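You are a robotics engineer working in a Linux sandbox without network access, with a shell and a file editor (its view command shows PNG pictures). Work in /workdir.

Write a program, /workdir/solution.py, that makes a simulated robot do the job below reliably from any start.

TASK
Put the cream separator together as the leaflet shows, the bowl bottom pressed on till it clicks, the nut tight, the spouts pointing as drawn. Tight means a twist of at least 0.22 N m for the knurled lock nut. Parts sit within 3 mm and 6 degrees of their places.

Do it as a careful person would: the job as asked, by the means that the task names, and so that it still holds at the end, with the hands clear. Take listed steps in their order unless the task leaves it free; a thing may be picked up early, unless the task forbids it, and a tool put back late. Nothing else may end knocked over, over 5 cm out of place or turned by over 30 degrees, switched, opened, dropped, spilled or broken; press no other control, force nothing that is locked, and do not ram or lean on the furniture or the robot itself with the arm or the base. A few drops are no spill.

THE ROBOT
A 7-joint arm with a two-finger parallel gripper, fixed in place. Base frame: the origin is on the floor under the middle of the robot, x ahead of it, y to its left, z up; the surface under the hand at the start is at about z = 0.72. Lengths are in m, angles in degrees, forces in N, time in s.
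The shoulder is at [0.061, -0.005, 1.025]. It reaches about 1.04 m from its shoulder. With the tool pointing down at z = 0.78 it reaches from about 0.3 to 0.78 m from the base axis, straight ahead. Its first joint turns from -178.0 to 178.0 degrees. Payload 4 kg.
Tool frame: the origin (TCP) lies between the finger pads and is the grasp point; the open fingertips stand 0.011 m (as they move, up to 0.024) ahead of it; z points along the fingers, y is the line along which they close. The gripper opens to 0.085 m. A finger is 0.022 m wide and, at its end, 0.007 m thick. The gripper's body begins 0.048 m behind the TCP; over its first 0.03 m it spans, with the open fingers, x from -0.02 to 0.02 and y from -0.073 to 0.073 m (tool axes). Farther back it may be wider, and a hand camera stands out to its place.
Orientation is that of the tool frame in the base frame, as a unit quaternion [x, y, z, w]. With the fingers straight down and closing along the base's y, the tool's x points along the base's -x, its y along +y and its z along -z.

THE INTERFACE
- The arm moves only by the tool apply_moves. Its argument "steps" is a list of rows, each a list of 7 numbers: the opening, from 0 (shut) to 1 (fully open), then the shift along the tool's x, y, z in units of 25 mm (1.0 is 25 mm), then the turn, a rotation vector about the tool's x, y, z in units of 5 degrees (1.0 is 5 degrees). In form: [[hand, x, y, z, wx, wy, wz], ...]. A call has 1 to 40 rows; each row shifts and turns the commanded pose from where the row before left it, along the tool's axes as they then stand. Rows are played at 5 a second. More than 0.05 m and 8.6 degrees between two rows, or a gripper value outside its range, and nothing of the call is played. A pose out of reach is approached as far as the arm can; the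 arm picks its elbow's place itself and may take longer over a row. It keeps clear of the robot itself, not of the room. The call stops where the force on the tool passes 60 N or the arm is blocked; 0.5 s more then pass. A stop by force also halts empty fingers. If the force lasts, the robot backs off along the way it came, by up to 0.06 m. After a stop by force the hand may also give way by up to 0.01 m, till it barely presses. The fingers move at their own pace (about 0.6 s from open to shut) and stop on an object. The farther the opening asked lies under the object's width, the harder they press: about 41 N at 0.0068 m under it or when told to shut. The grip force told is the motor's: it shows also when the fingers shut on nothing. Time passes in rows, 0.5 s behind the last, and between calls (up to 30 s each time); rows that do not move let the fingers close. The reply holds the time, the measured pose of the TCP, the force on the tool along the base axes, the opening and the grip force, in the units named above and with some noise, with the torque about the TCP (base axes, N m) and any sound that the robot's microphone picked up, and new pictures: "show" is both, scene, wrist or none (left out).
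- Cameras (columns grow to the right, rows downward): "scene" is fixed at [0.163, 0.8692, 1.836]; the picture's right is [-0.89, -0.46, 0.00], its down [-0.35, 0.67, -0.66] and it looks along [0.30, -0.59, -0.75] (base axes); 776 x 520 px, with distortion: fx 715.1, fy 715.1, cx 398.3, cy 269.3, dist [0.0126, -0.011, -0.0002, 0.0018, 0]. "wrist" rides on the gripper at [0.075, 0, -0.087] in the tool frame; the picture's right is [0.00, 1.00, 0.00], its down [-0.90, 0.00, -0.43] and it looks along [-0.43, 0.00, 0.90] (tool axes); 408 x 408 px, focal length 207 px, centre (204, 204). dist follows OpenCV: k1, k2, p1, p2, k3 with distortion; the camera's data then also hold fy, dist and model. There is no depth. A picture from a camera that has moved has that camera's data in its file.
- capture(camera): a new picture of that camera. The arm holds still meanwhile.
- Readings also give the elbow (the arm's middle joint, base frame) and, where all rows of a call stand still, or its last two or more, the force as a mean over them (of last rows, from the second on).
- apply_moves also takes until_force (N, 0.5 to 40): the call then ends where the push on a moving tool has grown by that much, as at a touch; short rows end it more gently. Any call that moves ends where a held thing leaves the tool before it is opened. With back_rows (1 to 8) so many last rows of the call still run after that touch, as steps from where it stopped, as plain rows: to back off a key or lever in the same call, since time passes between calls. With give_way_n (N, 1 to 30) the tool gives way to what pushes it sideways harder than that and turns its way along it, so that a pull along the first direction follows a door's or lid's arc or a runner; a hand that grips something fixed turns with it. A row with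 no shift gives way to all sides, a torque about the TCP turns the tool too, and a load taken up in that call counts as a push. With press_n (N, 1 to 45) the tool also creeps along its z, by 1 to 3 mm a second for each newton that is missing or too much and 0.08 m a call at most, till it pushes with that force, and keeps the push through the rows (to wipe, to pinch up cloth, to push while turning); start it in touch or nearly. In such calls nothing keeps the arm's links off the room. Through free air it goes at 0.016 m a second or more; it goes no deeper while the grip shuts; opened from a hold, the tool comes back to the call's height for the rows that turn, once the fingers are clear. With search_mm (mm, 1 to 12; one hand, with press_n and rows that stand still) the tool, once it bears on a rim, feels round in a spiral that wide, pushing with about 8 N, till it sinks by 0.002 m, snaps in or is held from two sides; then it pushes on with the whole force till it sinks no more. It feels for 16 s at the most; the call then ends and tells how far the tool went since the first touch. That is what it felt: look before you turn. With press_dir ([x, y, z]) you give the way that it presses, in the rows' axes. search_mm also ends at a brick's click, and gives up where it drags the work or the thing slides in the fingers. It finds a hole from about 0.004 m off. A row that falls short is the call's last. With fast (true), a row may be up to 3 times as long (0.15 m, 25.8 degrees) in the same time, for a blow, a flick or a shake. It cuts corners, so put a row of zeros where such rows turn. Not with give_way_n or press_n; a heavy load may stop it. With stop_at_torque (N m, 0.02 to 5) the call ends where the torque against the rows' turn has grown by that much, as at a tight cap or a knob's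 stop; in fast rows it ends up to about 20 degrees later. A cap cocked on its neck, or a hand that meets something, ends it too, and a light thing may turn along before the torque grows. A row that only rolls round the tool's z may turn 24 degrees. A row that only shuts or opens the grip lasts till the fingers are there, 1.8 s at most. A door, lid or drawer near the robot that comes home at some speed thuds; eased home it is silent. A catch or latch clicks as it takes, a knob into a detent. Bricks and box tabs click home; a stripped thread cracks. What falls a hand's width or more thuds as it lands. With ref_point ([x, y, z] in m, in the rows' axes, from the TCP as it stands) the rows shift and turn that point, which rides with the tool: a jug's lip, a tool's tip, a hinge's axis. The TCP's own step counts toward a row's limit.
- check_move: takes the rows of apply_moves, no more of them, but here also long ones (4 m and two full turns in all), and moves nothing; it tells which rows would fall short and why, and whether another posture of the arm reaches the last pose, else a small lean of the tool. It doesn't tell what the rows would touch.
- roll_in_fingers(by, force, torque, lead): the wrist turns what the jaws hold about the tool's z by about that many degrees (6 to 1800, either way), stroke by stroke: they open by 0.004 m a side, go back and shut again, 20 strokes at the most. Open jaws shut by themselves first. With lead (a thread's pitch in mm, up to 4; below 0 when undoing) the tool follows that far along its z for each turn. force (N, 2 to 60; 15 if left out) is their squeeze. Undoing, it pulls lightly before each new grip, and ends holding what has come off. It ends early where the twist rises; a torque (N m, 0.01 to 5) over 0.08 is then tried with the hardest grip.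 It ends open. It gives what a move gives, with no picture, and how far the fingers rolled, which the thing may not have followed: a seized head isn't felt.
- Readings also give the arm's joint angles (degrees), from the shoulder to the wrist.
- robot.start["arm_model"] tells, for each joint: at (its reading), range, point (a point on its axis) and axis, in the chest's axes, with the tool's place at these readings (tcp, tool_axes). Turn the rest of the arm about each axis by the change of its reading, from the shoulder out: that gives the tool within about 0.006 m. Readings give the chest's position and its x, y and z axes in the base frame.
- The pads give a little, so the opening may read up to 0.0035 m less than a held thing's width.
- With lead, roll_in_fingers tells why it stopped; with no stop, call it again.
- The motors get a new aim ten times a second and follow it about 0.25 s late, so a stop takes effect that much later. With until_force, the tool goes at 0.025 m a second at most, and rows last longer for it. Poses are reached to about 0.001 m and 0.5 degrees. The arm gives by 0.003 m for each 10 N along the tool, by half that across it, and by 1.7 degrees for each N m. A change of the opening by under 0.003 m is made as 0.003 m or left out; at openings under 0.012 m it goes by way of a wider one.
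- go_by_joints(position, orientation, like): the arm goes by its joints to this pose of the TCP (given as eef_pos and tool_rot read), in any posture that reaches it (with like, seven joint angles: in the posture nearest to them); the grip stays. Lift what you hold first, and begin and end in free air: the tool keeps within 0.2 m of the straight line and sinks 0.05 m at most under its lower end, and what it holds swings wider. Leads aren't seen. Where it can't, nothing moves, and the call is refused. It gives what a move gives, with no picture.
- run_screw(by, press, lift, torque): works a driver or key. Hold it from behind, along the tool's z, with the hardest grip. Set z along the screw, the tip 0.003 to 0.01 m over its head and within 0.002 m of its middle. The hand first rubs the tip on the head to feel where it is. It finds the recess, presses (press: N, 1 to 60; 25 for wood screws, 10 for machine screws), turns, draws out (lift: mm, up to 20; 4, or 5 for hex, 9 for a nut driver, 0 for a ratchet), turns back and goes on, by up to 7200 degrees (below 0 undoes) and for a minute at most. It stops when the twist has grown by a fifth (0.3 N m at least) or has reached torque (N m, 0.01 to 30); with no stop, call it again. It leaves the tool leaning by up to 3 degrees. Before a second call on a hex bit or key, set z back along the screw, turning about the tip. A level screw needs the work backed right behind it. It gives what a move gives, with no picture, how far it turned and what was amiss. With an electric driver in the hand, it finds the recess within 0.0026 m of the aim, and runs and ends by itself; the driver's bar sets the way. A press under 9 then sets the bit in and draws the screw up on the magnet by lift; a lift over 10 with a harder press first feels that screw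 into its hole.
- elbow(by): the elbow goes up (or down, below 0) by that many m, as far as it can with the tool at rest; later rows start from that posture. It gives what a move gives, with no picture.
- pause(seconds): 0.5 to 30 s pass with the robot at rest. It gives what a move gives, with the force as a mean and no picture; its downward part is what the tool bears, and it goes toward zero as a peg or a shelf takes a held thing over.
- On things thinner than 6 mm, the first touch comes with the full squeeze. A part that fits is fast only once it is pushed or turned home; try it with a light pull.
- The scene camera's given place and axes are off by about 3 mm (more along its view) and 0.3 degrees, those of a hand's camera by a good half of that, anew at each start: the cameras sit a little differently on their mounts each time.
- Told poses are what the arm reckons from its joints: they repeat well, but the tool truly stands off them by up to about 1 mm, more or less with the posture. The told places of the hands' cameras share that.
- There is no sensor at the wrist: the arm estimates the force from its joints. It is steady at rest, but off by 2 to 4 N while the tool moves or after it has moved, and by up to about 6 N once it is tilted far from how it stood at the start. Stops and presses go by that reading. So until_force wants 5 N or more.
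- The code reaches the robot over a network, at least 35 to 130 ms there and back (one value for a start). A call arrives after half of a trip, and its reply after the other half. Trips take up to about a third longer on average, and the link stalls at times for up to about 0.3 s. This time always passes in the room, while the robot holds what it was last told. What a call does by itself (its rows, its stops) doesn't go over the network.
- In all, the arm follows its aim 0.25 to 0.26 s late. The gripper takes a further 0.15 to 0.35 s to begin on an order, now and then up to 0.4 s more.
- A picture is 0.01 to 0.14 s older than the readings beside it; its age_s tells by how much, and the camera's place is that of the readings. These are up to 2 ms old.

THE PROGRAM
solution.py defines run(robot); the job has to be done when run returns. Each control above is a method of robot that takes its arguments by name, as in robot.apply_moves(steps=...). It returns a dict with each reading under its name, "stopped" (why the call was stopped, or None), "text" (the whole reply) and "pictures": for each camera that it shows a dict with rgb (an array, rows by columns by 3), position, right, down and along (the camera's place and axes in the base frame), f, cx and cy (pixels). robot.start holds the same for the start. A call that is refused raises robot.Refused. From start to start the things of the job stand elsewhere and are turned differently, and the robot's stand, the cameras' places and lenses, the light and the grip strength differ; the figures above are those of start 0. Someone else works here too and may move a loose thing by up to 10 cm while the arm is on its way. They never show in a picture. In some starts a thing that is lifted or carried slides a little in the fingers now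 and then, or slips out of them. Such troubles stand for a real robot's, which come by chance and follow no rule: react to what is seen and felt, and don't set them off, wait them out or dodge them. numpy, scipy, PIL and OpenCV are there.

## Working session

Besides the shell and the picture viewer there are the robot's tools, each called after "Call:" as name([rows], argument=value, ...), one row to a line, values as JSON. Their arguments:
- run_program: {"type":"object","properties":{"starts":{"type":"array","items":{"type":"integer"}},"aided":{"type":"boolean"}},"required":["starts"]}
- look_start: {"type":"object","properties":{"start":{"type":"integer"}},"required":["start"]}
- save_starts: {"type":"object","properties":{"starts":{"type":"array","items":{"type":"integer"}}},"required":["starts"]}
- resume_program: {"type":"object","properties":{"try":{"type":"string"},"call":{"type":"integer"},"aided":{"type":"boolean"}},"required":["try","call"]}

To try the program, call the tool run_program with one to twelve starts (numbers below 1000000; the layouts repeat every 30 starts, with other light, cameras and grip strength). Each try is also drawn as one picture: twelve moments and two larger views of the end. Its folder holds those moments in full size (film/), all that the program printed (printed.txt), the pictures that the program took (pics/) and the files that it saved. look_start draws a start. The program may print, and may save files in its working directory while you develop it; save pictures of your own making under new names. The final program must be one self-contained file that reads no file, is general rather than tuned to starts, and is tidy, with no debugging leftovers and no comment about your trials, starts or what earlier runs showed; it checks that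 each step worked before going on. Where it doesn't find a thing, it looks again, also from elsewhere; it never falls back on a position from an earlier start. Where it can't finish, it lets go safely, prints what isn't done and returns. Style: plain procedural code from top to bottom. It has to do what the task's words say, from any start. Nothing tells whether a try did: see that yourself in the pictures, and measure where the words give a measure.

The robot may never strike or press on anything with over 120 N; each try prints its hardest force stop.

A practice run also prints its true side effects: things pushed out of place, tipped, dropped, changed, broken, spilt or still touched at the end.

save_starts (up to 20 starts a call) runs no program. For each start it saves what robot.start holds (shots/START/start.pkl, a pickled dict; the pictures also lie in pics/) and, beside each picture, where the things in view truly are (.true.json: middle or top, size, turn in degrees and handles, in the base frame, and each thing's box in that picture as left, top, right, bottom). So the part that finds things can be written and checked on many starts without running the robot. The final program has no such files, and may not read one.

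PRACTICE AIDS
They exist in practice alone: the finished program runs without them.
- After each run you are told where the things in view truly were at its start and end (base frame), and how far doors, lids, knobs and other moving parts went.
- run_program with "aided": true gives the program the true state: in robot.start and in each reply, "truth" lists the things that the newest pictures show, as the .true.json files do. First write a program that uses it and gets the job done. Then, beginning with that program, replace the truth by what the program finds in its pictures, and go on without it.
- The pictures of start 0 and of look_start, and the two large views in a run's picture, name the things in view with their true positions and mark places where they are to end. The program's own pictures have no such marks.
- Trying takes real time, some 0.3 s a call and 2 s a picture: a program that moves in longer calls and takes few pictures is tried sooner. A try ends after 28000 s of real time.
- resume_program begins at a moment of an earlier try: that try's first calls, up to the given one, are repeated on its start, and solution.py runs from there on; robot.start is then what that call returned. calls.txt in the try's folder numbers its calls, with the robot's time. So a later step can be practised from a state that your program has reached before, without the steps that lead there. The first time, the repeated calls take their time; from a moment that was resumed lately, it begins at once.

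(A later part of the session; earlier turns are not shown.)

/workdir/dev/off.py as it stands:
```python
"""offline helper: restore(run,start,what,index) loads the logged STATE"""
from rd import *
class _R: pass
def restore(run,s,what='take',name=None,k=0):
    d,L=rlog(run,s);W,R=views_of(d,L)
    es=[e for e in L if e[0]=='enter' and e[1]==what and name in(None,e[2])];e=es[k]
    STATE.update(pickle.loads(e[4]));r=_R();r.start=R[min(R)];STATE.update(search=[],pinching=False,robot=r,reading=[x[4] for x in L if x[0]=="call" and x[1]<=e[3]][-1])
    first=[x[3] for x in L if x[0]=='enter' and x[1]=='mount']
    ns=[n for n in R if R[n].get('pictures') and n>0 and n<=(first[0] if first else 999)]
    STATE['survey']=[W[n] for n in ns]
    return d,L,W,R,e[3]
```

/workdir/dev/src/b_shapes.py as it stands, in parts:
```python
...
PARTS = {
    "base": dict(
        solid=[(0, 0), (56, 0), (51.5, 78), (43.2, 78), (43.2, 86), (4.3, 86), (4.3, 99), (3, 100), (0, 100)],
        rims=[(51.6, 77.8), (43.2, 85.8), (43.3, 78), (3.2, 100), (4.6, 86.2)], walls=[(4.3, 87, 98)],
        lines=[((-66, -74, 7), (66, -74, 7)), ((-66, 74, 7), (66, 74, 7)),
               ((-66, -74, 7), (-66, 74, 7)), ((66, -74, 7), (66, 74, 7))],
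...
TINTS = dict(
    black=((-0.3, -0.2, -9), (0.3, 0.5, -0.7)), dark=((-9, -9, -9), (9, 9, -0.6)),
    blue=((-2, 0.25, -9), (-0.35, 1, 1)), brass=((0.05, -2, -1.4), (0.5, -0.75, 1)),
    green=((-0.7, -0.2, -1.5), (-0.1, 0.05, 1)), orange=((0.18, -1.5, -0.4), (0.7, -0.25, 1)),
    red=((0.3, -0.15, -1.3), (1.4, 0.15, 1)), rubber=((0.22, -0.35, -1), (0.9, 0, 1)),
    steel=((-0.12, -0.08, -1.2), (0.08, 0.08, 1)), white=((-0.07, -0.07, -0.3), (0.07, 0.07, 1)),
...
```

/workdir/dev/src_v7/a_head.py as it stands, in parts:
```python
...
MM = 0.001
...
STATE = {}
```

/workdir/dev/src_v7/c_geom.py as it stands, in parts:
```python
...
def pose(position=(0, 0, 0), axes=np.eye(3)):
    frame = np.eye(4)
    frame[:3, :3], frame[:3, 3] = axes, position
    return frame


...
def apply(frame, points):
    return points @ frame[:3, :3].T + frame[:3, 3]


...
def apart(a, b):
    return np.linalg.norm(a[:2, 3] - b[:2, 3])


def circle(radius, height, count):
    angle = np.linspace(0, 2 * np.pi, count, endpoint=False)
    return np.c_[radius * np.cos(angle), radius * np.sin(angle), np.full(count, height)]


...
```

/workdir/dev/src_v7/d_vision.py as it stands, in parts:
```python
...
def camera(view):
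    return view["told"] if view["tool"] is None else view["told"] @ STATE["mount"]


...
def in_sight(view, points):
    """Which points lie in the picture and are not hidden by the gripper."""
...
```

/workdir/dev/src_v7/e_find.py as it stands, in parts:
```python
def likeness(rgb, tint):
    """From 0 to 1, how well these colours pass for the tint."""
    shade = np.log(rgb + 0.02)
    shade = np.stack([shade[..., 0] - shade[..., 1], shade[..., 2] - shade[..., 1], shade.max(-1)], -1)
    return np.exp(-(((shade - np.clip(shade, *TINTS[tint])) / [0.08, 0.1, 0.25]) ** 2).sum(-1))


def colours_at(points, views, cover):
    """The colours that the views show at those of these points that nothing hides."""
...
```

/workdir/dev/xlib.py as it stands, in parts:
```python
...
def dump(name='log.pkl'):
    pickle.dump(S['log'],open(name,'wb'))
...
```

```bash
cd /workdir/dev; cat > t55.py <<'P'
"""measured shades of each tint, all runs with pictures"""
from off import *
import multiprocessing as mp,collections
def one(a):
    run,s=a;d,L,W,R,n=restore(run,s,'mount',None,0);o=[]
    for th in STATE['things']:
        name,g=th['name'],th['frame']
        if g is None: g=pose([0.781,0.419,0.7265])
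        sh=[v for v in STATE['survey'] if in_sight(v,apply(g,PARTS[name]['points'])).mean()>0.3]
        sh=sorted(sh,key=lambda v:apart(camera(v),g))[:3]
        for i,(r,h,t) in enumerate(PARTS[name]['tints']):
            cs=[colours_at(apply(g,circle(r,h+0.5,24)*MM),[v],[(name,g)]) for v in sh];cs=[np.median(c,0) for c in cs if len(c)>3]
            if cs:
                c=max(cs,key=lambda c:likeness(c,t));x=np.log(c+0.02);o.append((name,i,t,s,x[0]-x[1],x[2]-x[1],x.max(),likeness(c,t),*c))
    return o
jobs=[(int(p.split('/')[-1][:3]),int(p.split('start')[1])) for r in (43,46,47) for p in sorted(glob.glob(f'/workdir/runs/{r:03d}_start*'))]
with mp.Pool(2) as p: A=sum(p.map(one,jobs),[])
pickle.dump(A,open('shades.pkl','wb'))
G=collections.defaultdict(list)
for a in A: G[a[:3]].append(a[3:])
for k,v in G.items():
    v=np.array(v);print(k,len(v),*[f'{v[:,i].min():.2f}..{np.percentile(v[:,i],10):.2f}..{np.median(v[:,i]):.2f}..{v[:,i].max():.2f} |' for i in (1,2,3)],'like',np.round(np.sort(v[:,4])[:2],2),TINTS[k[2]])
P
python3 t55.py
```

```text
('base', 0, 'red') 32 0.33..0.49..0.65..1.13 | -0.14..-0.12..-0.05..0.09 | -0.48..-0.38..-0.21..-0.01 | like [1. 1.] ((0.3, -0.15, -1.3), (1.4, 0.15, 1))
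('base', 1, 'red') 32 0.39..0.56..0.78..1.29 | -0.15..-0.11..-0.03..0.09 | -0.69..-0.52..-0.35..-0.06 | like [1. 1.] ((0.3, -0.15, -1.3), (1.4, 0.15, 1))
('bowl bottom', 0, 'steel') 32 -0.05..-0.03..0.02..0.08 | -0.05..-0.04..-0.00..0.05 | -0.80..-0.48..-0.30..-0.11 | like [1. 1.] ((-0.12, -0.08, -1.2), (0.08, 0.08, 1))
('bowl bottom', 1, 'dark') 32 -0.17..-0.10..0.00..0.08 | -0.07..-0.03..0.03..0.19 | -2.19..-1.91..-1.28..-0.62 | like [1. 1.] ((-9, -9, -9), (9, 9, -0.6))
('rubber ring', 0, 'rubber') 32 0.26..0.31..0.50..0.66 | -0.27..-0.26..-0.18..-0.08 | -0.51..-0.39..-0.23..-0.03 | like [1. 1.] ((0.22, -0.35, -1), (0.9, 0, 1))
('rubber ring', 1, 'green') 32 -0.55..-0.54..-0.41..-0.26 | -0.19..-0.18..-0.13..-0.04 | -1.04..-0.90..-0.64..-0.32 | like [1. 1.] ((-0.7, -0.2, -1.5), (-0.1, 0.05, 1))
('cone disc', 0, 'steel') 192 -0.06..-0.03..0.00..0.07 | -0.07..-0.03..-0.01..0.06 | -0.63..-0.37..-0.24..0.01 | like [1. 1.] ((-0.12, -0.08, -1.2), (0.08, 0.08, 1))
('cone disc', 1, 'green') 192 -0.41..-0.33..-0.24..-0.11 | -0.16..-0.12..-0.08..-0.00 | -0.55..-0.42..-0.23..0.00 | like [1. 1.] ((-0.7, -0.2, -1.5), (-0.1, 0.05, 1))
('top disc', 0, 'white') 32 -0.04..-0.02..0.00..0.05 | -0.05..-0.03..-0.00..0.02 | -0.21..-0.11..-0.01..0.02 | like [1. 1.] ((-0.07, -0.07, -0.3), (0.07, 0.07, 1))
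('bowl hood', 0, 'steel') 32 -0.04..-0.01..0.04..0.07 | -0.07..-0.06..-0.03..0.03 | -0.56..-0.47..-0.33..-0.04 | like [1. 1.] ((-0.12, -0.08, -1.2), (0.08, 0.08, 1))
('bowl hood', 1, 'dark') 32 -0.60..-0.47..-0.31..0.39 | -0.18..0.15..0.30..0.56 | -3.08..-2.89..-2.53..-1.86 | like [1. 1.] ((-9, -9, -9), (9, 9, -0.6))
('lock nut', 0, 'brass') 32 0.13..0.17..0.24..0.36 | -1.39..-1.30..-1.11..-0.78 | -0.76..-0.59..-0.38..-0.17 | like [1. 1.] ((0.05, -2, -1.4), (0.5, -0.75, 1))
('lock nut', 1, 'dark') 32 -0.71..-0.52..0.11..0.55 | -0.46..-0.42..-0.10..0.28 | -3.10..-2.91..-2.24..-1.07 | like [1. 1.] ((-9, -9, -9), (9, 9, -0.6))
('skim milk spout', 0, 'blue') 32 -1.01..-0.91..-0.59..-0.28 | 0.21..0.28..0.34..0.64 | -1.32..-1.04..-0.57..-0.33 | like [0.43 1.  ] ((-2, 0.25, -9), (-0.35, 1, 1))
('skim milk spout', 1, 'blue') 32 -1.05..-1.03..-0.79..-0.59 | 0.30..0.32..0.41..0.62 | -1.16..-0.91..-0.57..-0.25 | like [1. 1.] ((-2, 0.25, -9), (-0.35, 1, 1))
('cream spout', 0, 'yellow') 32 0.09..0.16..0.23..0.37 | -1.35..-1.31..-1.15..-0.83 | -1.49..-1.18..-0.69..-0.09 | like [0.91 1.  ] ((0, -1.6, -9), (0.35, -0.35, 1))
('float chamber', 0, 'steel') 32 -0.05..-0.03..0.01..0.06 | -0.09..-0.06..-0.03..0.03 | -0.60..-0.43..-0.19..0.01 | like [1. 1.] ((-0.12, -0.08, -1.2), (0.08, 0.08, 1))
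('float', 0, 'orange') 32 0.12..0.22..0.36..0.55 | -1.16..-1.07..-0.68..-0.18 | -0.17..-0.13..-0.03..0.02 | like [0.36 0.99] ((0.18, -1.5, -0.4), (0.7, -0.25, 1))
('float', 1, 'orange') 32 0.12..0.22..0.36..0.54 | -1.19..-1.06..-0.66..-0.17 | -0.17..-0.13..-0.03..0.02 | like [0.31 1.  ] ((0.18, -1.5, -0.4), (0.7, -0.25, 1))
('milk tank', 0, 'steel') 32 -0.10..-0.08..-0.02..0.02 | -0.06..-0.03..-0.01..0.03 | -1.09..-0.67..-0.26..0.02 | like [1. 1.] ((-0.12, -0.08, -1.2), (0.08, 0.08, 1))
('milk tank', 1, 'dark') 32 -0.58..-0.37..-0.20..0.13 | -0.12..0.05..0.25..0.57 | -3.21..-2.98..-2.53..-0.62 | like [1. 1.] ((-9, -9, -9), (9, 9, -0.6))
('tap pin', 0, 'black') 32 -0.10..-0.07..-0.00..0.11 | 0.05..0.07..0.12..0.25 | -1.48..-1.37..-1.13..-0.69 | like [1. 1.] ((-0.3, -0.2, -9), (0.3, 0.5, -0.7))
```

```bash
cd /workdir/dev; ls; wc -l src/*.py; grep -n "TINTS" -A32 src/b_shapes.py | head -80
```

```text
_res.py
a.txt
b.txt
bias.py
build.sh
bundle.py
cands.pkl
dr.py
drop.py
drop2.py
e1.py
e2.py
e3.py
e4.py
e5.py
ed.py
ev.py
ex1.py
ex2.py
ex3.py
ex4.py
f15.sh
found.pkl
geo.py
gm.py
hook.py
hough.py
kin.py
leaf.py
lg.py
m1.png
m2.png
m3.png
mont.py
off.py
offs.py
p1.py
prof.py
pv.py
pw.py
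r.sh
rd.py
res.py
ringdrop.py
sh.py
shades.pkl
slips.py
sm.py
src
src_v1
src_v2
src_v3
src_v4
src_v5
src_v6
src_v7
t1.py
t10.py
t11.py
t12.py
t13.py
t14.py
t15.py
t16.py
t17.py
t18.py
t19.py
t2.py
t20.py
t21.py
t22.py
t23.py
t24.py
t25.py
t26.py
t27.py
t28.py
t29.py
t3.py
t30.py
t31.py
t32.py
t33.py
t34.py
t35.py
t36.py
t37.py
t38.py
t39.py
t4.py
t40.py
t41.py
t42.py
t43.py
t44.py
t45.py
t46.py
t47.py
t48.py
t49.py
t5.py
t50.py
t51.py
t52.py
t53.py
t54.py
t55.py
t6.py
t7.py
t8.py
t9.py
towerdrop.py
tr.py
ts.py
tw.py
vis.py
x1.py
x2.py
x3.py
x4.py
x5.py
x6.py
x7.py
x8.py
xlib.py
yaw.py
   28 src/a_head.py
  150 src/b_shapes.py
   93 src/c_geom.py
  221 src/d_vision.py
  227 src/e_find.py
  251 src/f_arm.py
  177 src/g_plan.py
  286 src/h_look.py
  366 src/i_steps.py
 1799 total
141:TINTS = dict(
142-    black=((-0.3, -0.2, -9), (0.3, 0.5, -0.7)), dark=((-9, -9, -9), (9, 9, -0.6)),
143-    blue=((-2, 0.25, -9), (-0.35, 1, 1)), brass=((0.05, -2, -1.4), (0.5, -0.75, 1)),
144-    green=((-0.7, -0.2, -1.5), (-0.1, 0.05, 1)), orange=((0.18, -1.5, -0.4), (0.7, -0.25, 1)),
145-    red=((0.3, -0.15, -1.3), (1.4, 0.15, 1)), rubber=((0.22, -0.35, -1), (0.9, 0, 1)),
146-    steel=((-0.12, -0.08, -1.2), (0.08, 0.08, 1)), white=((-0.07, -0.07, -0.3), (0.07, 0.07, 1)),
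147-    yellow=((0, -1.6, -9), (0.35, -0.35, 1)))
148-
149-# The leaflet: its width, and how far back and up its upper edge lies from the lower one.
150-SHEET = (0.42, 0.177, 0.238)
```

```bash
cd /workdir/dev; cat build.sh; cat off.py; cat t54.py; cat t55.py
```

```text
#!/bin/sh
# build.sh [extra files]: concatenates the sources (and development hooks) into solution.py
cd /workdir/dev
python3 - "$@" <<'P'
import glob,sys
t='\n\n\n'.join(open(f).read().strip('\n') for f in sorted(glob.glob('src/*.py')))+'\n'
for f in sys.argv[1:]: t+=open(f).read()
open('/workdir/solution.py','w').write(t);compile(t,'s','exec')
P
"""offline helper: restore(run,start,what,index) loads the logged STATE"""
from rd import *
class _R: pass
def restore(run,s,what='take',name=None,k=0):
    d,L=rlog(run,s);W,R=views_of(d,L)
    es=[e for e in L if e[0]=='enter' and e[1]==what and name in(None,e[2])];e=es[k]
    STATE.update(pickle.loads(e[4]));r=_R();r.start=R[min(R)];STATE.update(search=[],pinching=False,robot=r,reading=[x[4] for x in L if x[0]=="call" and x[1]<=e[3]][-1])
    first=[x[3] for x in L if x[0]=='enter' and x[1]=='mount']
    ns=[n for n in R if R[n].get('pictures') and n>0 and n<=(first[0] if first else 999)]
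    STATE['survey']=[W[n] for n in ns]
    return d,L,W,R,e[3]
"""survey merits at the found poses: edge score x tint match, all runs with pictures"""
from off import *
import multiprocessing as mp
N=['base']+list(dict.fromkeys(ORDER))
def one(a):
    run,s=a;d,L,W,R,n=restore(run,s,'mount',None,0);o={}
    for th in STATE['things']:
        name,g=th['name'],th['frame']
        if g is None: g=pose([0.781,0.419,0.7265])
        sh=[v for v in STATE['survey'] if in_sight(v,apply(g,PARTS[name]['points'])).mean()>0.3]
        sh=sorted(sh,key=lambda v:apart(camera(v),g))[:4]
        fr,sc,_=fit(name,g,sh,1,1,1);m=tint_match(name,fr,sh[:3],False);m2=tint_match(name,fr,sh,True)
        if name not in o or sc*m<o[name][0]*o[name][1]: o[name]=(sc,m,m2)
    return s,o
if __name__=='__main__':
  jobs=[(int(p.split('/')[-1][:3]),int(p.split('start')[1])) for r in (43,46,47) for p in sorted(glob.glob(f'/workdir/runs/{r:03d}_start*'))]
  print('    ',*[f'{n[:4]+n[-3:]:>8}' for n in N])
  with mp.Pool(2) as p:
    for s,o in p.imap(one,jobs): print(f'{s:4}',*[f"{o[n][0]*100:5.0f}"+(f"/{o[n][1]*100:2.0f}" if o[n][1]<0.9 else '   ') for n in N])
"""measured shades of each tint, all runs with pictures"""
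from off import *
import multiprocessing as mp,collections
def one(a):
    run,s=a;d,L,W,R,n=restore(run,s,'mount',None,0);o=[]
    for th in STATE['things']:
        name,g=th['name'],th['frame']
        if g is None: g=pose([0.781,0.419,0.7265])
        sh=[v for v in STATE['survey'] if in_sight(v,apply(g,PARTS[name]['points'])).mean()>0.3]
        sh=sorted(sh,key=lambda v:apart(camera(v),g))[:3]
        for i,(r,h,t) in enumerate(PARTS[name]['tints']):
            cs=[colours_at(apply(g,circle(r,h+0.5,24)*MM),[v],[(name,g)]) for v in sh];cs=[np.median(c,0) for c in cs if len(c)>3]
            if cs:
                c=max(cs,key=lambda c:likeness(c,t));x=np.log(c+0.02);o.append((name,i,t,s,x[0]-x[1],x[2]-x[1],x.max(),likeness(c,t),*c))
    return o
jobs=[(int(p.split('/')[-1][:3]),int(p.split('start')[1])) for r in (43,46,47) for p in sorted(glob.glob(f'/workdir/runs/{r:03d}_start*'))]
with mp.Pool(2) as p: A=sum(p.map(one,jobs),[])
pickle.dump(A,open('shades.pkl','wb'))
G=collections.defaultdict(list)
for a in A: G[a[:3]].append(a[3:])
for k,v in G.items():
    v=np.array(v);print(k,len(v),*[f'{v[:,i].min():.2f}..{np.percentile(v[:,i],10):.2f}..{np.median(v[:,i]):.2f}..{v[:,i].max():.2f} |' for i in (1,2,3)],'like',np.round(np.sort(v[:,4])[:2],2),TINTS[k[2]])
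```

```bash
cd /workdir/dev; cat src/a_head.py src/b_shapes.py
```

```text
"""Assembles the cream separator as its leaflet shows.

Every part is described by its turned profile. The parts are found by fitting
their edges to pictures, taken in the order of the leaflet, measured in the
hand, set down by feel, and checked in their seats before the next one follows.
"""
import cv2
import numpy as np
from scipy.ndimage import maximum_filter
from scipy.optimize import linear_sum_assignment
from scipy.spatial.transform import Rotation

MM = 0.001
UP = np.array([0.0, 0.0, 1.0])
DOWN = np.diag([1.0, -1.0, -1.0, 1.0])          # turns an upright frame into a tool that points down
TABLE = 0.72                                    # height of the table
TRAY = 0.007                                    # thickness of the mats
WALL, CURTAINS = 0.6, 0.48                      # how far the wall and its curtains are to the right of the base
WINDOW = (-0.35, 0.27)                          # the stretch between the curtains, towards the base's front
SHOULDER = np.array([0.061, -0.005, 1.025])
WRIST = 0.31                                    # from the TCP back to the wrist
SPAN = 0.085                                    # the gripper's full opening
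CELL = 0.003                                    # mesh of the grid on which parts are searched for
FAINT = 0.01                                    # slope of brightness at which an edge begins to count
SEEN, CERTAIN = 0.35, 0.47                      # share of its edges that shows a part where expected, or anywhere

STATE = {}


# The parts, in mm from the middle of their feet. "solid" is the cross-section (radius, height),
# "rims" are circular edges (radius, height), "walls" are cylinders (radius, from, to), "lines"
# are straight edges, "tints" are circles (radius, height) of a known colour, and a "mark" is a
# coloured stretch that tells how a part is turned. Some parts start on a "rack" of that height,
# and all are first looked for where they "rest" between two heights.
PARTS = {
    "base": dict(
        solid=[(0, 0), (56, 0), (51.5, 78), (43.2, 78), (43.2, 86), (4.3, 86), (4.3, 99), (3, 100), (0, 100)],
        rims=[(51.6, 77.8), (43.2, 85.8), (43.3, 78), (3.2, 100), (4.6, 86.2)], walls=[(4.3, 87, 98)],
        lines=[((-66, -74, 7), (66, -74, 7)), ((-66, 74, 7), (66, 74, 7)),
               ((-66, -74, 7), (-66, 74, 7)), ((66, -74, 7), (66, 74, 7))],
        tints=[(37, 86, "red"), (47, 78, "red")], mark=((61, -22, 47), (61, 22, 47), "black"), rests=(0, 0)),
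    "bowl bottom": dict(
        solid=[(0, 0), (28, 0), (31, 9.3), (14.5, 20.4), (7.7, 20.4), (7.7, 71), (6.5, 72), (3.5, 72), (3.5, 40),
               (0, 40)],
        rims=[(31.1, 9.3), (14.6, 20.4), (3.5, 71.8), (6.6, 71.8)], walls=[(7.7, 22, 70)],
        tints=[(22, 16, "steel"), (1.5, 72, "dark")], rests=(0, 7)),
    "rubber ring": dict(
        solid=[(26.3, 1), (28.4, 0), (30.5, 1), (30.5, 3), (28.4, 4), (26.3, 3)],
        rims=[(30.6, 1.8), (26, 2)],
        tints=[(28.4, 3, "rubber"), (20, 3, "green")], rack=15, rests=(15, 15)),
    "cone disc": dict(
        solid=[(8.4, 8.5), (25, 0), (25, 2), (8.4, 10.5)],
        rims=[(25.1, 0.9), (8.4, 10.3)],
        tints=[(17, 6, "steel"), (2, 14, "green")], rack=18, rests=(18, 18)),
    "top disc": dict(
        solid=[(8.2, 8.5), (25, 0), (25, 2), (11.3, 10), (11.3, 21.4), (8.2, 21.4)],
        rims=[(25.1, 1.6), (8, 21.4), (11.4, 21.4)], walls=[(11.3, 12, 20)],
        tints=[(18, 6, "white")], rack=18, rests=(0, 18)),
    "bowl hood": dict(
        solid=[(27, 0), (30, 0), (30, 25.3), (15.6, 40), (15.6, 45.6), (11.3, 45.6), (11.3, 37), (27, 24)],
        rims=[(30.1, 25.2), (11.2, 45.6), (15.6, 45.4), (30, 0), (27, 0.5)], walls=[(30, 1, 24)],
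        tints=[(22, 34, "steel"), (5, 46, "dark")], rests=(0, 7)),
    "lock nut": dict(
        solid=[(8.3, 0), (16, 0), (16, 10), (15.5, 12), (8.2, 12)],
        rims=[(15.5, 11.8), (8, 11.9), (16, 1.1), (8.3, 0.3)], walls=[(16.1, 1, 10)],
        tints=[(11.5, 12, "brass"), (3, 12, "dark")], rests=(0, 7)),
    "skim milk spout": dict(
        solid=[(44, 0), (47.7, 0), (47.7, 54), (55, 54), (55, 77), (51.5, 77), (51.5, 59), (38, 59),
               (27, 73.2), (23.2, 73.2), (35, 56), (44, 56)],
        rims=[(55.2, 76.7), (51.4, 76.4), (23.2, 73), (27.2, 73.2), (47.7, 0), (54.8, 54.5)],
        walls=[(55, 55, 76), (47.7, 1, 52)],
        lines=[((57, -13, 70), (121, -9, 58)), ((57, 13, 70), (121, 9, 58))],
        tints=[(44, 60, "blue"), (32, 67, "blue")], mark=((66, 0, 66), (114, 0, 58), "blue"), rests=(0, 7)),
    "cream spout": dict(
        solid=[(46, 0), (50, 0), (50, 5), (55, 5), (55, 29), (51.5, 29), (51.5, 10), (35.7, 10), (23.2, 23.2),
               (19.2, 23.2), (33, 7), (46, 7)],
        rims=[(55.3, 29), (51.3, 28.6), (19.1, 23), (23.4, 23.2), (35.7, 10), (54.5, 5.6)], walls=[(55.1, 6, 28)],
        lines=[((57, -10, 22), (121, -6, 10)), ((57, 10, 22), (121, 6, 10))],
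        tints=[(29, 17, "yellow")], mark=((66, 0, 19), (114, 0, 10), "yellow"), rests=(0, 7)),
    "float chamber": dict(
        solid=[(2.5, 0), (50, 0), (50, 6), (55, 6), (55, 35), (51.5, 35), (51.5, 10), (33, 10), (33, 15),
               (30, 15), (30, 10), (2.5, 10)],
        rims=[(55.3, 35), (51.3, 34.4), (2.6, 9.9), (33, 15.3), (55, 6.4)], walls=[(55.1, 7, 34)],
        tints=[(42, 10, "steel")], rests=(0, 7)),
    "float": dict(
        solid=[(0, 0), (28, 0), (28, 14), (8, 15), (8, 17), (0, 17)],
        rims=[(27.8, 13.8), (8, 16), (27.6, 1.2)], walls=[(27.9, 2, 13)],
        tints=[(18, 15, "orange"), (4, 17, "orange")], rests=(0, 7)),
    "milk tank": dict(
        solid=[(5.5, 0), (50, 0), (50, 5), (58, 6), (74, 22), (80.5, 82), (76.8, 82), (70, 24), (55, 9), (11, 9),
               (8.5, 20.5), (5.5, 20.5)],
        rims=[(81, 82), (76.4, 82), (5.5, 20.5), (7.8, 20.5)], walls=[(75.6, 27, 47), (78.9, 57, 77)],
        tints=[(35, 9, "steel"), (2, 20.5, "dark")], rests=(0, 7)),
    "tap pin": dict(
        solid=[(0, 0), (4, 0), (4, 13), (9.6, 13), (9.6, 16), (4, 21), (4, 79), (9.6, 80), (9.6, 97), (0, 97)],
        rims=[(9.6, 95.5), (9.4, 79.5), (9.8, 15)], walls=[(9.6, 81, 94), (4, 22, 78)],
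        tints=[(5, 97, "black"), (2, 60, "black"), (2, 35, "black")], rack=8, rests=(6, 9)),
    "peg": dict(solid=[(0, 0), (12, 0), (12, 32), (0, 32)], rims=[(12, 32)]),
    "rails": dict(solid=[(0, 0), (38, 0), (38, 15), (0, 15)], rims=[(38, 15)]),
    "finger pads": dict(
        solid=[(0, 0)], rims=[],
        lines=[((x, side * y, z), (u, side * v, w)) for side in (-1, 1) for x, y, z, u, v, w in (
            (-11, 42.8, 5, -11, 42.8, -21), (-10, 41.3, 7, 11, 40.9, 7),
            (11.3, 41, 7, 11.3, 50, 7), (11, 44, 7, 11, 44, -24))]),
}

# The parts in the order of the leaflet.
ORDER = ["bowl bottom", "rubber ring"] + 6 * ["cone disc"] + [
    "top disc", "bowl hood", "lock nut", "skim milk spout", "cream spout", "float chamber", "float",
    "milk tank", "tap pin"]

# The room that a part takes, as upright cylinders (offset along x, radius, from, to), where one is too coarse.
BULK = {
    "base": [(0, 57, 0, 86), (0, 5, 0, 100), (40, 38, 0, 50)],
    "bowl bottom": [(0, 31, 0, 10), (0, 23, 0, 15), (0, 15, 0, 20), (0, 8, 0, 72)],
    "top disc": [(0, 25, 0, 8), (0, 12, 0, 22)],
    "bowl hood": [(0, 30, 0, 30), (0, 18, 0, 46)],
    "skim milk spout": [(0, 56, 0, 77), (66, 14, 54, 72), (88, 14, 52, 68), (110, 14, 48, 64)],
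    "cream spout": [(0, 56, 0, 29), (66, 12, 6, 24), (88, 12, 4, 20), (110, 14, 0, 16)],
}
PLATE = (0.066, 0.074, 0.008)                   # how far the base's plate reaches ahead, to the sides and up

# How the parts are held, in mm and the best way first: by a stretch of that "width", across the middle or
# on a "wall" of that radius, at the height "waist" and with the fingertips "depth" beyond it. The jaws open
# by "play", and the hand may lean from the part's axis by "slant" degrees. A thin rim that lies flat
# springs out of a firm grip: it is taken with the fingertips on the ground, shut by just a "pinch".
GRIPS = {
    "bowl bottom": [dict(width=15.4, waist=waist, depth=depth, play=14, slant=slant)
                    for waist, depth, slant in ((34, 12, 30), (41, 10, 120), (45, 5, 120))],
    "rubber ring": [dict(width=6, wall=28.4, waist=2, depth=depth, play=7, slant=30) for depth in (4.5, 3)],
    "cone disc": [*(dict(width=50, waist=1, depth=depth, play=10, slant=180) for depth in (8, 5, 4)),
                  dict(width=50, waist=1, depth=1.5, play=6, slant=0, pinch=(1.6, 1.2, 0.8))],
    "top disc": [dict(width=22, waist=17, depth=5, play=14, slant=30),
                 dict(width=50, waist=1, depth=5, play=10, slant=180)],
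    "bowl hood": [dict(width=60, waist=16, depth=depth, play=10, slant=180) for depth in (8, 2)],
    "lock nut": [dict(width=32, waist=6, depth=depth, play=10, slant=180) for depth in (3.5, 0, -2)],
    "skim milk spout": [dict(width=4, wall=53, waist=70, depth=8, play=10, slant=45)],
    "cream spout": [dict(width=4, wall=53, waist=22, depth=9, play=10, slant=45)],
    "float chamber": [dict(width=4, wall=53, waist=26, depth=11, play=12, slant=45)],
    "float": [dict(width=56, waist=9, depth=depth, play=play, slant=180) for depth, play in ((6, 9), (1.5, 9), (6, 4))],
    "milk tank": [dict(width=5, wall=78, waist=70, depth=12, play=16, slant=45)],
    "tap pin": [dict(width=width, waist=waist, depth=depth, play=play, slant=120)
                for width, waist, depth, play in ((19, 87, 9, 14), (19, 87, 4, 14), (19, 87, 2, 6), (8, 30, 4, 14))],
}
SQUEEZE = 9                                     # the jaws shut by so many mm under the width

# Where the parts go: the part that takes them, the height of their feet over the table in mm when they
# are seated and when they begin to fit closely, how far over the seat the fingertips have to stay
# ("floor"), which way they point from the base's front, and how far the hand may lean, if not 30 degrees.
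SEATS = {
    "bowl bottom": dict(on="base", height=87.7, mouth=100),
    "rubber ring": dict(on="bowl bottom", height=96.5, mouth=121, floor=23),
    "cone disc": dict(on="bowl bottom", height=100, mouth=152, floor=2),
    "top disc": dict(on="bowl bottom", height=120.6, mouth=152),
    "bowl hood": dict(on="bowl bottom", height=100.3, mouth=123),
    "lock nut": dict(on="bowl hood", height=157, mouth=160),
    "skim milk spout": dict(on="bowl hood", height=78, mouth=90, points=-90),
    "cream spout": dict(on="skim milk spout", height=147.7, mouth=155, points=0),
    "float chamber": dict(on="cream spout", height=170, mouth=177),
    "float": dict(on="float chamber", height=179.8, mouth=186, floor=7.2),
    "milk tank": dict(on="float chamber", height=199.5, mouth=205),
    "tap pin": dict(on="milk tank", height=207, mouth=220, slant=75),
}
DISC_STEP = 3.45                                # by so many mm each cone disc sits over the one before
NUT_TRAVEL, NUT_PITCH = 11, 2                   # mm that the nut goes down its thread, in all and with each turn
NUT_TWIST = 0.35                                # N m

# Ranges of log(red / green), log(blue / green) and log(brightness).
TINTS = dict(
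    black=((-0.3, -0.2, -9), (0.3, 0.5, -0.7)), dark=((-9, -9, -9), (9, 9, -0.6)),
    blue=((-2, 0.25, -9), (-0.35, 1, 1)), brass=((0.05, -2, -1.4), (0.5, -0.75, 1)),
    green=((-0.7, -0.2, -1.5), (-0.1, 0.05, 1)), orange=((0.18, -1.5, -0.4), (0.7, -0.25, 1)),
    red=((0.3, -0.15, -1.3), (1.4, 0.15, 1)), rubber=((0.22, -0.35, -1), (0.9, 0, 1)),
    steel=((-0.12, -0.08, -1.2), (0.08, 0.08, 1)), white=((-0.07, -0.07, -0.3), (0.07, 0.07, 1)),
    yellow=((0, -1.6, -9), (0.35, -0.35, 1)))

# The leaflet: its width, and how far back and up its upper edge lies from the lower one.
SHEET = (0.42, 0.177, 0.238)
```

```bash
cd /workdir/dev; cat src/e_find.py; grep -n "def likeness" -A50 src/d_vision.py
```

```text
def likeness(rgb, tint):
    """From 0 to 1, how well these colours pass for the tint."""
    shade = np.log(rgb + 0.02)
    shade = np.stack([shade[..., 0] - shade[..., 1], shade[..., 2] - shade[..., 1], shade.max(-1)], -1)
    return np.exp(-(((shade - np.clip(shade, *TINTS[tint])) / [0.08, 0.1, 0.25]) ** 2).sum(-1))


def colours_at(points, views, cover):
    """The colours that the views show at those of these points that nothing hides."""
    colours = [np.zeros((0, 3))]
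    for view in views:
        free = in_sight(view, points)
        for name, frame in cover:
            free &= ~behind_part(name, frame, points, camera(view)[:3, 3])
        colours.append(sample(view["rgb"], project(view, points)[None])[0][free])
    return np.vstack(colours)


def tint_match(name, frame, views, anyhow):
    """How well the part's colours agree with the views; only its main one counts if it may lie anyhow."""
    match, least = 1.0, 0.25 if anyhow else 0.4
    for radius, height, tint in PARTS[name]["tints"]:
        if tint == PARTS[name]["tints"][0][2] or not anyhow:
            points = apply(frame, circle(radius, height + 0.5, 24) * MM)
            colours = [colours_at(points, [view], [] if anyhow else [(name, frame)]) for view in views]
            like = max((likeness(np.median(some, 0), tint) for some in colours if len(some) > 3), default=0.67)
            match *= least + (1 - least) * like
    return match


def turned_to_mark(name, frame, views, cover=()):
    """Turns a part that is not round about its axis till its lines and its mark agree with the views.

    Gives the pose and how clearly the lines show.
    """
    part = PARTS[name]
    mark = np.linspace(*part["mark"][:2], 9) * MM
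    merits = []
    for angle in np.arange(0, 360, 1.5):
        turned = frame @ pose(axes=rot_z(angle))
        colours = colours_at(apply(turned, mark), views, [(name, frame)])
        match = (likeness(colours, part["mark"][2]).sum() + 1) / (len(colours) + 4)
        found, seen = np.full(len(part["lines"]), 0.2), np.full(len(part["lines"]), 4.0)
        for view in views:
            profile = edge_profiles(name, turned, view, np.arange(-2.0, 2.1), cover, lines_only=True)
            if profile:
                line, strength = profile["edge"] - len(part["rims"]), profile["strength"].max(1)
                np.add.at(found, line, strength / (strength + FAINT))
                np.add.at(seen, line, 1)
        clear = 1 / np.mean(seen / found)
        merits.append((clear * (0.3 + match), angle, clear))
    _, angle, clear = max(merits)
    return fit(name, frame @ pose(axes=rot_z(angle)), views, 1, 1, 1, 1, cover)[0], clear


def scan(views, corner, size):
    """What the views show in each cell of a box: its colour, and a quadratic form that tells edges by direction."""
    rows, columns, layers = np.int32(np.array(size) / CELL)
    flat = np.dstack([*np.meshgrid(np.arange(rows), np.arange(columns), indexing="ij"), np.zeros((rows, columns))])
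    images = []
    for view in views:
        field = ((view["dx"] + 1j * view["dy"]) ** 2).sum(2)
        field /= abs(field) + (1.5 * FAINT) ** 2
        images.append(cv2.GaussianBlur(np.dstack([field.real, field.imag]), (0, 0), 0.7))
    edges, rgb = np.zeros((layers, rows, columns, 6), np.float32), np.zeros((layers, rows, columns, 3), np.float16)
    for layer in range(layers):
        points, cells = apply(corner, (flat.reshape(-1, 3) + UP * layer) * CELL), np.zeros((rows * columns, 10))
        for view, image in zip(views, images):
            local = apply(inverse(camera(view)), points)
            shown = np.nonzero((abs(local[:, :2]) < local[:, 2:]).all(1) & (local[:, 2] > 0.05))[0]
            shown = shown[in_sight(view, points[shown])]
            local, (column, row) = local[shown], np.int32(np.rint(project(view, points[shown]))).T
            cosine, sine = image[row, column].T[..., None]
            to_box = (inverse(corner) @ camera(view))[:3, :3].T
            a, b = (to_box[i] - local[:, i:i + 1] / local[:, 2:] * to_box[2] for i in (0, 1))
            form = (cosine * (paired(b, b) - paired(a, a)) - sine * (paired(a, b) + paired(b, a)))
            form *= 2 / (a * a + b * b).sum(1, keepdims=True)
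            weight = (local * local).sum(1, keepdims=True) ** -2.5
            cells[shown] += weight * np.c_[form, view["rgb"][row, column], np.ones(len(shown))]
        edges[layer], rgb[layer] = np.split((cells[:, :9] / (cells[:, 9:] + 20)).reshape(rows, columns, 9), [6], 2)
    return dict(corner=corner, views=views, edges=edges, rgb=rgb)


def paired(a, b):
    return a[..., [0, 1, 2, 0, 0, 1]] * b[..., [0, 1, 2, 1, 2, 2]]


def leanings(tilts):
    """Orientations that lean by these angles to all sides."""
    return [rot_z(side) @ rot([0, np.radians(tilt), 0]) @ rot_z(-side) for tilt in tilts
            for side in np.linspace(0, 360, max(round(38 * np.sin(np.radians(tilt))), 1), endpoint=False)]


def outline_from_above(name, turn):
    """Points in mm on the first two rims of a part turned so, and on its flanks if it lies; their directions."""
    part = PARTS[name]
    rims = [circle(*part["rims"][0], 20), circle(*part["rims"][1], 10)]
    points = np.vstack(rims) @ turn.T
    along = np.vstack([np.cross(UP, rim) / np.hypot(*rim[0, :2]) for rim in rims]) @ turn.T
    for radius, low, high in part.get("walls", []) if abs(turn[2, 2]) < 0.6 else []:
        flank = np.cross(UP, turn[:, 2]) / np.hypot(*turn[:2, 2]) * radius
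        axis = np.outer(np.arange(low, high, 5), turn[:, 2])
        points = np.vstack([points, axis + flank, axis - flank])
        along = np.vstack([along, np.tile(turn[:, 2], (2 * len(axis), 1))])
    return points, along


def likely_poses(name, box, rests, tilts, count):
    """The poses in the box, resting between these heights, at which edges and colour are most like the part's."""
    part = PARTS[name]
    low, high = (int((height - box["corner"][2, 3]) / CELL + 0.5) for height in rests)

    def around(cells, point):
        x, y, z = np.int32(np.rint(point / CELL))
        z = np.clip(z, -low, len(cells) - high - 1)
        return cells[low + z:high + z + 1], (-x, -y)

    tinted = np.array([np.float32(likeness(np.float32(layer), part["tints"][0][2])) for layer in box["rgb"]])
    spots = np.vstack([circle(radius, height, 6) for radius, height, tint in part["tints"]
                       if tint == part["tints"][0][2]])
    frames, merits, layers = [], [], []
    for turn in leanings(tilts):
        foot = -np.array([*middle(name, pose(axes=turn))[:2], extent(name, pose(axes=turn))[0]])
        points, along = outline_from_above(name, turn)
        edges = colour = 0
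        for point, way in zip(points, along):
            cells, shift = around(box["edges"], foot + point * MM)
            edges += np.roll(cells @ np.float32(paired(way, way) * [1, 1, 1, 2, 2, 2]), shift, (1, 2))
        for point in spots @ turn.T:
            colour += np.roll(*around(tinted, foot + point * MM), (1, 2))
        merit = (edges / len(along) + 0.05) * (0.3 + 0.7 * np.minimum(1.3 * colour / len(spots), 1))
        frames.append(pose(foot, turn))
        merits.append(merit.max(0))
        layers.append(np.uint8(merit.argmax(0)))
    merit, best = np.max(merits, 0), np.argmax(merits, 0)
    peaks = sorted(zip(*np.nonzero(merit == maximum_filter(merit, 7))), key=lambda cell: -merit[cell])[:count]
    return [box["corner"] @ shifted(frames[best[cell]], np.array([*cell, low + int(layers[best[cell]][cell])]) * CELL)
            for cell in peaks]


def candidates(name, box, rests, tilts, known=None):
    """Poses at which the box may hold this part, each with a merit from 0 to 1.

    With a list of the things whose places are known, the part may lie anyhow between them.
    """
    found, anyhow = [], known is not None
    for guess in likely_poses(name, box, rests, tilts, 20 if anyhow else 14 if PARTS[name]["radius"] < 0.04 else 6):
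        if any(np.linalg.norm((middle(name, guess) - middle(*other))[:2]) < 0.7 * PARTS[other[0]]["radius"]
               for other in known or []):
            continue
        cover = [other for other in known or [] if apart(other[1], guess) < 0.16]
        showing = [view for view in box["views"] if in_sight(view, apply(guess, PARTS[name]["points"])).mean() > 0.3]
        showing = sorted(showing, key=lambda view: apart(camera(view), guess))[:4]
        starts = [(guess, 6), (levelled(name, guess), 2) if abs(guess[2, 2]) > 0.94 else (guess, 12)]
        frame, score, inner = max((fit(name, start, showing, 3, 3, tilt, 0, cover) for start, tilt in starts),
                                  key=lambda result: result[1])
        match = tint_match(name, frame, showing if anyhow else showing[:3], anyhow)
        if anyhow and score * match > 0.2:
            frame, score, inner = max((frame, score, inner), fit(name, frame, showing, 2, 2, 8, 0, cover),
                                      key=lambda result: result[1])
            shown = sum(in_sight(view, apply(frame, PARTS[name]["points"])).mean() for view in showing)
            match *= min(shown / 2, 1) * (1.25 if lean(frame) < 25 and inner > 0.12 else 1)
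        if anyhow and name == "rubber ring":
            within = colours_at(apply(frame, circle(20, 2, 24) * MM), showing, [])
            match *= 1 - likeness(within, "red").sum() / (2 * len(within) + 1)
        if "mark" in PARTS[name] and score * match > 0.25:
            frame = turned_to_mark(name, frame, showing, cover)[0]
            score = fit(name, frame, showing, 1, 1, 1, 1, cover)[1]
        if any(inside(other, apply(inverse(at) @ frame, PARTS[name]["points"])).mean() > 0.2 for other, at in cover):
            continue
        lowest = extent(name, frame)[0]
        astray = max(abs(lowest - np.clip(lowest, *rests)) - 0.005, 0)
        found.append((score * match * np.exp(-(astray / 0.005) ** 2), frame))
    return [(merit, frame) for merit, frame in found if merit > 0.25]


def find_parts(names, box):
    """Shares out the round things in the box among these parts; gives each one's pose, or None."""
    places, entries = [], []
    for name in dict.fromkeys(names):
        rests = TABLE + np.array(PARTS[name]["rests"]) * MM
        tilts = (0,) if PARTS[name]["rests"][0] else (0, 9, 18)
        entries += [(merit, name, frame) for merit, frame in candidates(name, box, rests, tilts)]
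    for merit, name, frame in sorted(entries, key=lambda entry: -entry[0]):
        for place in places:
            first, (_, there) = next(iter(place.items()))
            if apart(frame, there) < 0.9 * max(PARTS[name]["radius"], PARTS[first]["radius"]):
                place.setdefault(name, (merit, frame))
                break
        else:
            places.append({name: (merit, frame)})
    merits = np.array([[place.get(name, [0])[0] for place in places] + [0.01] * len(names) for name in names])
    chosen = linear_sum_assignment(merits, maximize=True)[1]
    return [places[i][name][1] if i < len(places) else None for name, i in zip(names, chosen)]


def find_leaflet(views, base):
    """The middle of the leaflet's lower edge, with x to its back, from where white paper borders on darker things."""
    width, back, up = SHEET
    corners = np.array([(0, -width / 2, 0), (0, width / 2, 0), (back, width / 2, up), (back, -width / 2, up)])
    sides = list(zip(corners, np.roll(corners, -1, 0)))
    outline = np.vstack([np.linspace(a, b, 12)[1:-1] for a, b in sides])
    inward = np.repeat([corners.mean(0) - (a + b) / 2 for a, b in sides], 10, 0)
    inward /= np.linalg.norm(inward, axis=1, keepdims=True)
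    papers = []
    for view in views:
        paper = cv2.morphologyEx(cv2.blur(view["rgb"].min(2), (3, 3)), cv2.MORPH_CLOSE, np.ones((7, 7)))
        paper[int(len(paper) * (1 if view["tool"] is None else 0.56)):] = np.nan
        paper[0] = paper[-1] = paper[:, 0] = paper[:, -1] = np.nan
        papers.append(paper)

    def contrast(trials, points):
        turned = np.exp(1j * (trials[:, 2:] + np.pi)) * (points[:, 0] + 1j * points[:, 1])
        local = np.dstack([turned.real + trials[:, :1], turned.imag + trials[:, 1:2], 0 * turned.real + points[:, 2]])
        merit = 0
        for view, paper in zip(views, papers):
            inner, outer = np.split(sample(paper, project(view, apply(base, local))), 2, 1)
            merit += np.nansum(np.clip(inner - outer, -0.12, 0.12) * inner, 1) * (3 if view["tool"] is None else 1)
        return merit

    random = np.random.default_rng(0)
    trials = random.uniform([-0.45, -0.5, -0.6], [-0.1, 0.5, 0.6], (20000, 3))
    for band in (0.025, 0.015, 0.01, 0.006, 0.004):
        points = np.vstack([outline + band * inward, outline - band * inward])
        best = trials[np.argsort(-np.concatenate([contrast(some, points) for some in np.array_split(trials, 10)]))[:60]]
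        trials = np.vstack([best, best.repeat(40, 0) + random.normal(size=(2400, 3)) * band / 2 * [1, 1, 4]])
    return base @ pose([*best[0, :2], 0], rot_z(180 + np.degrees(best[0, 2])))
```

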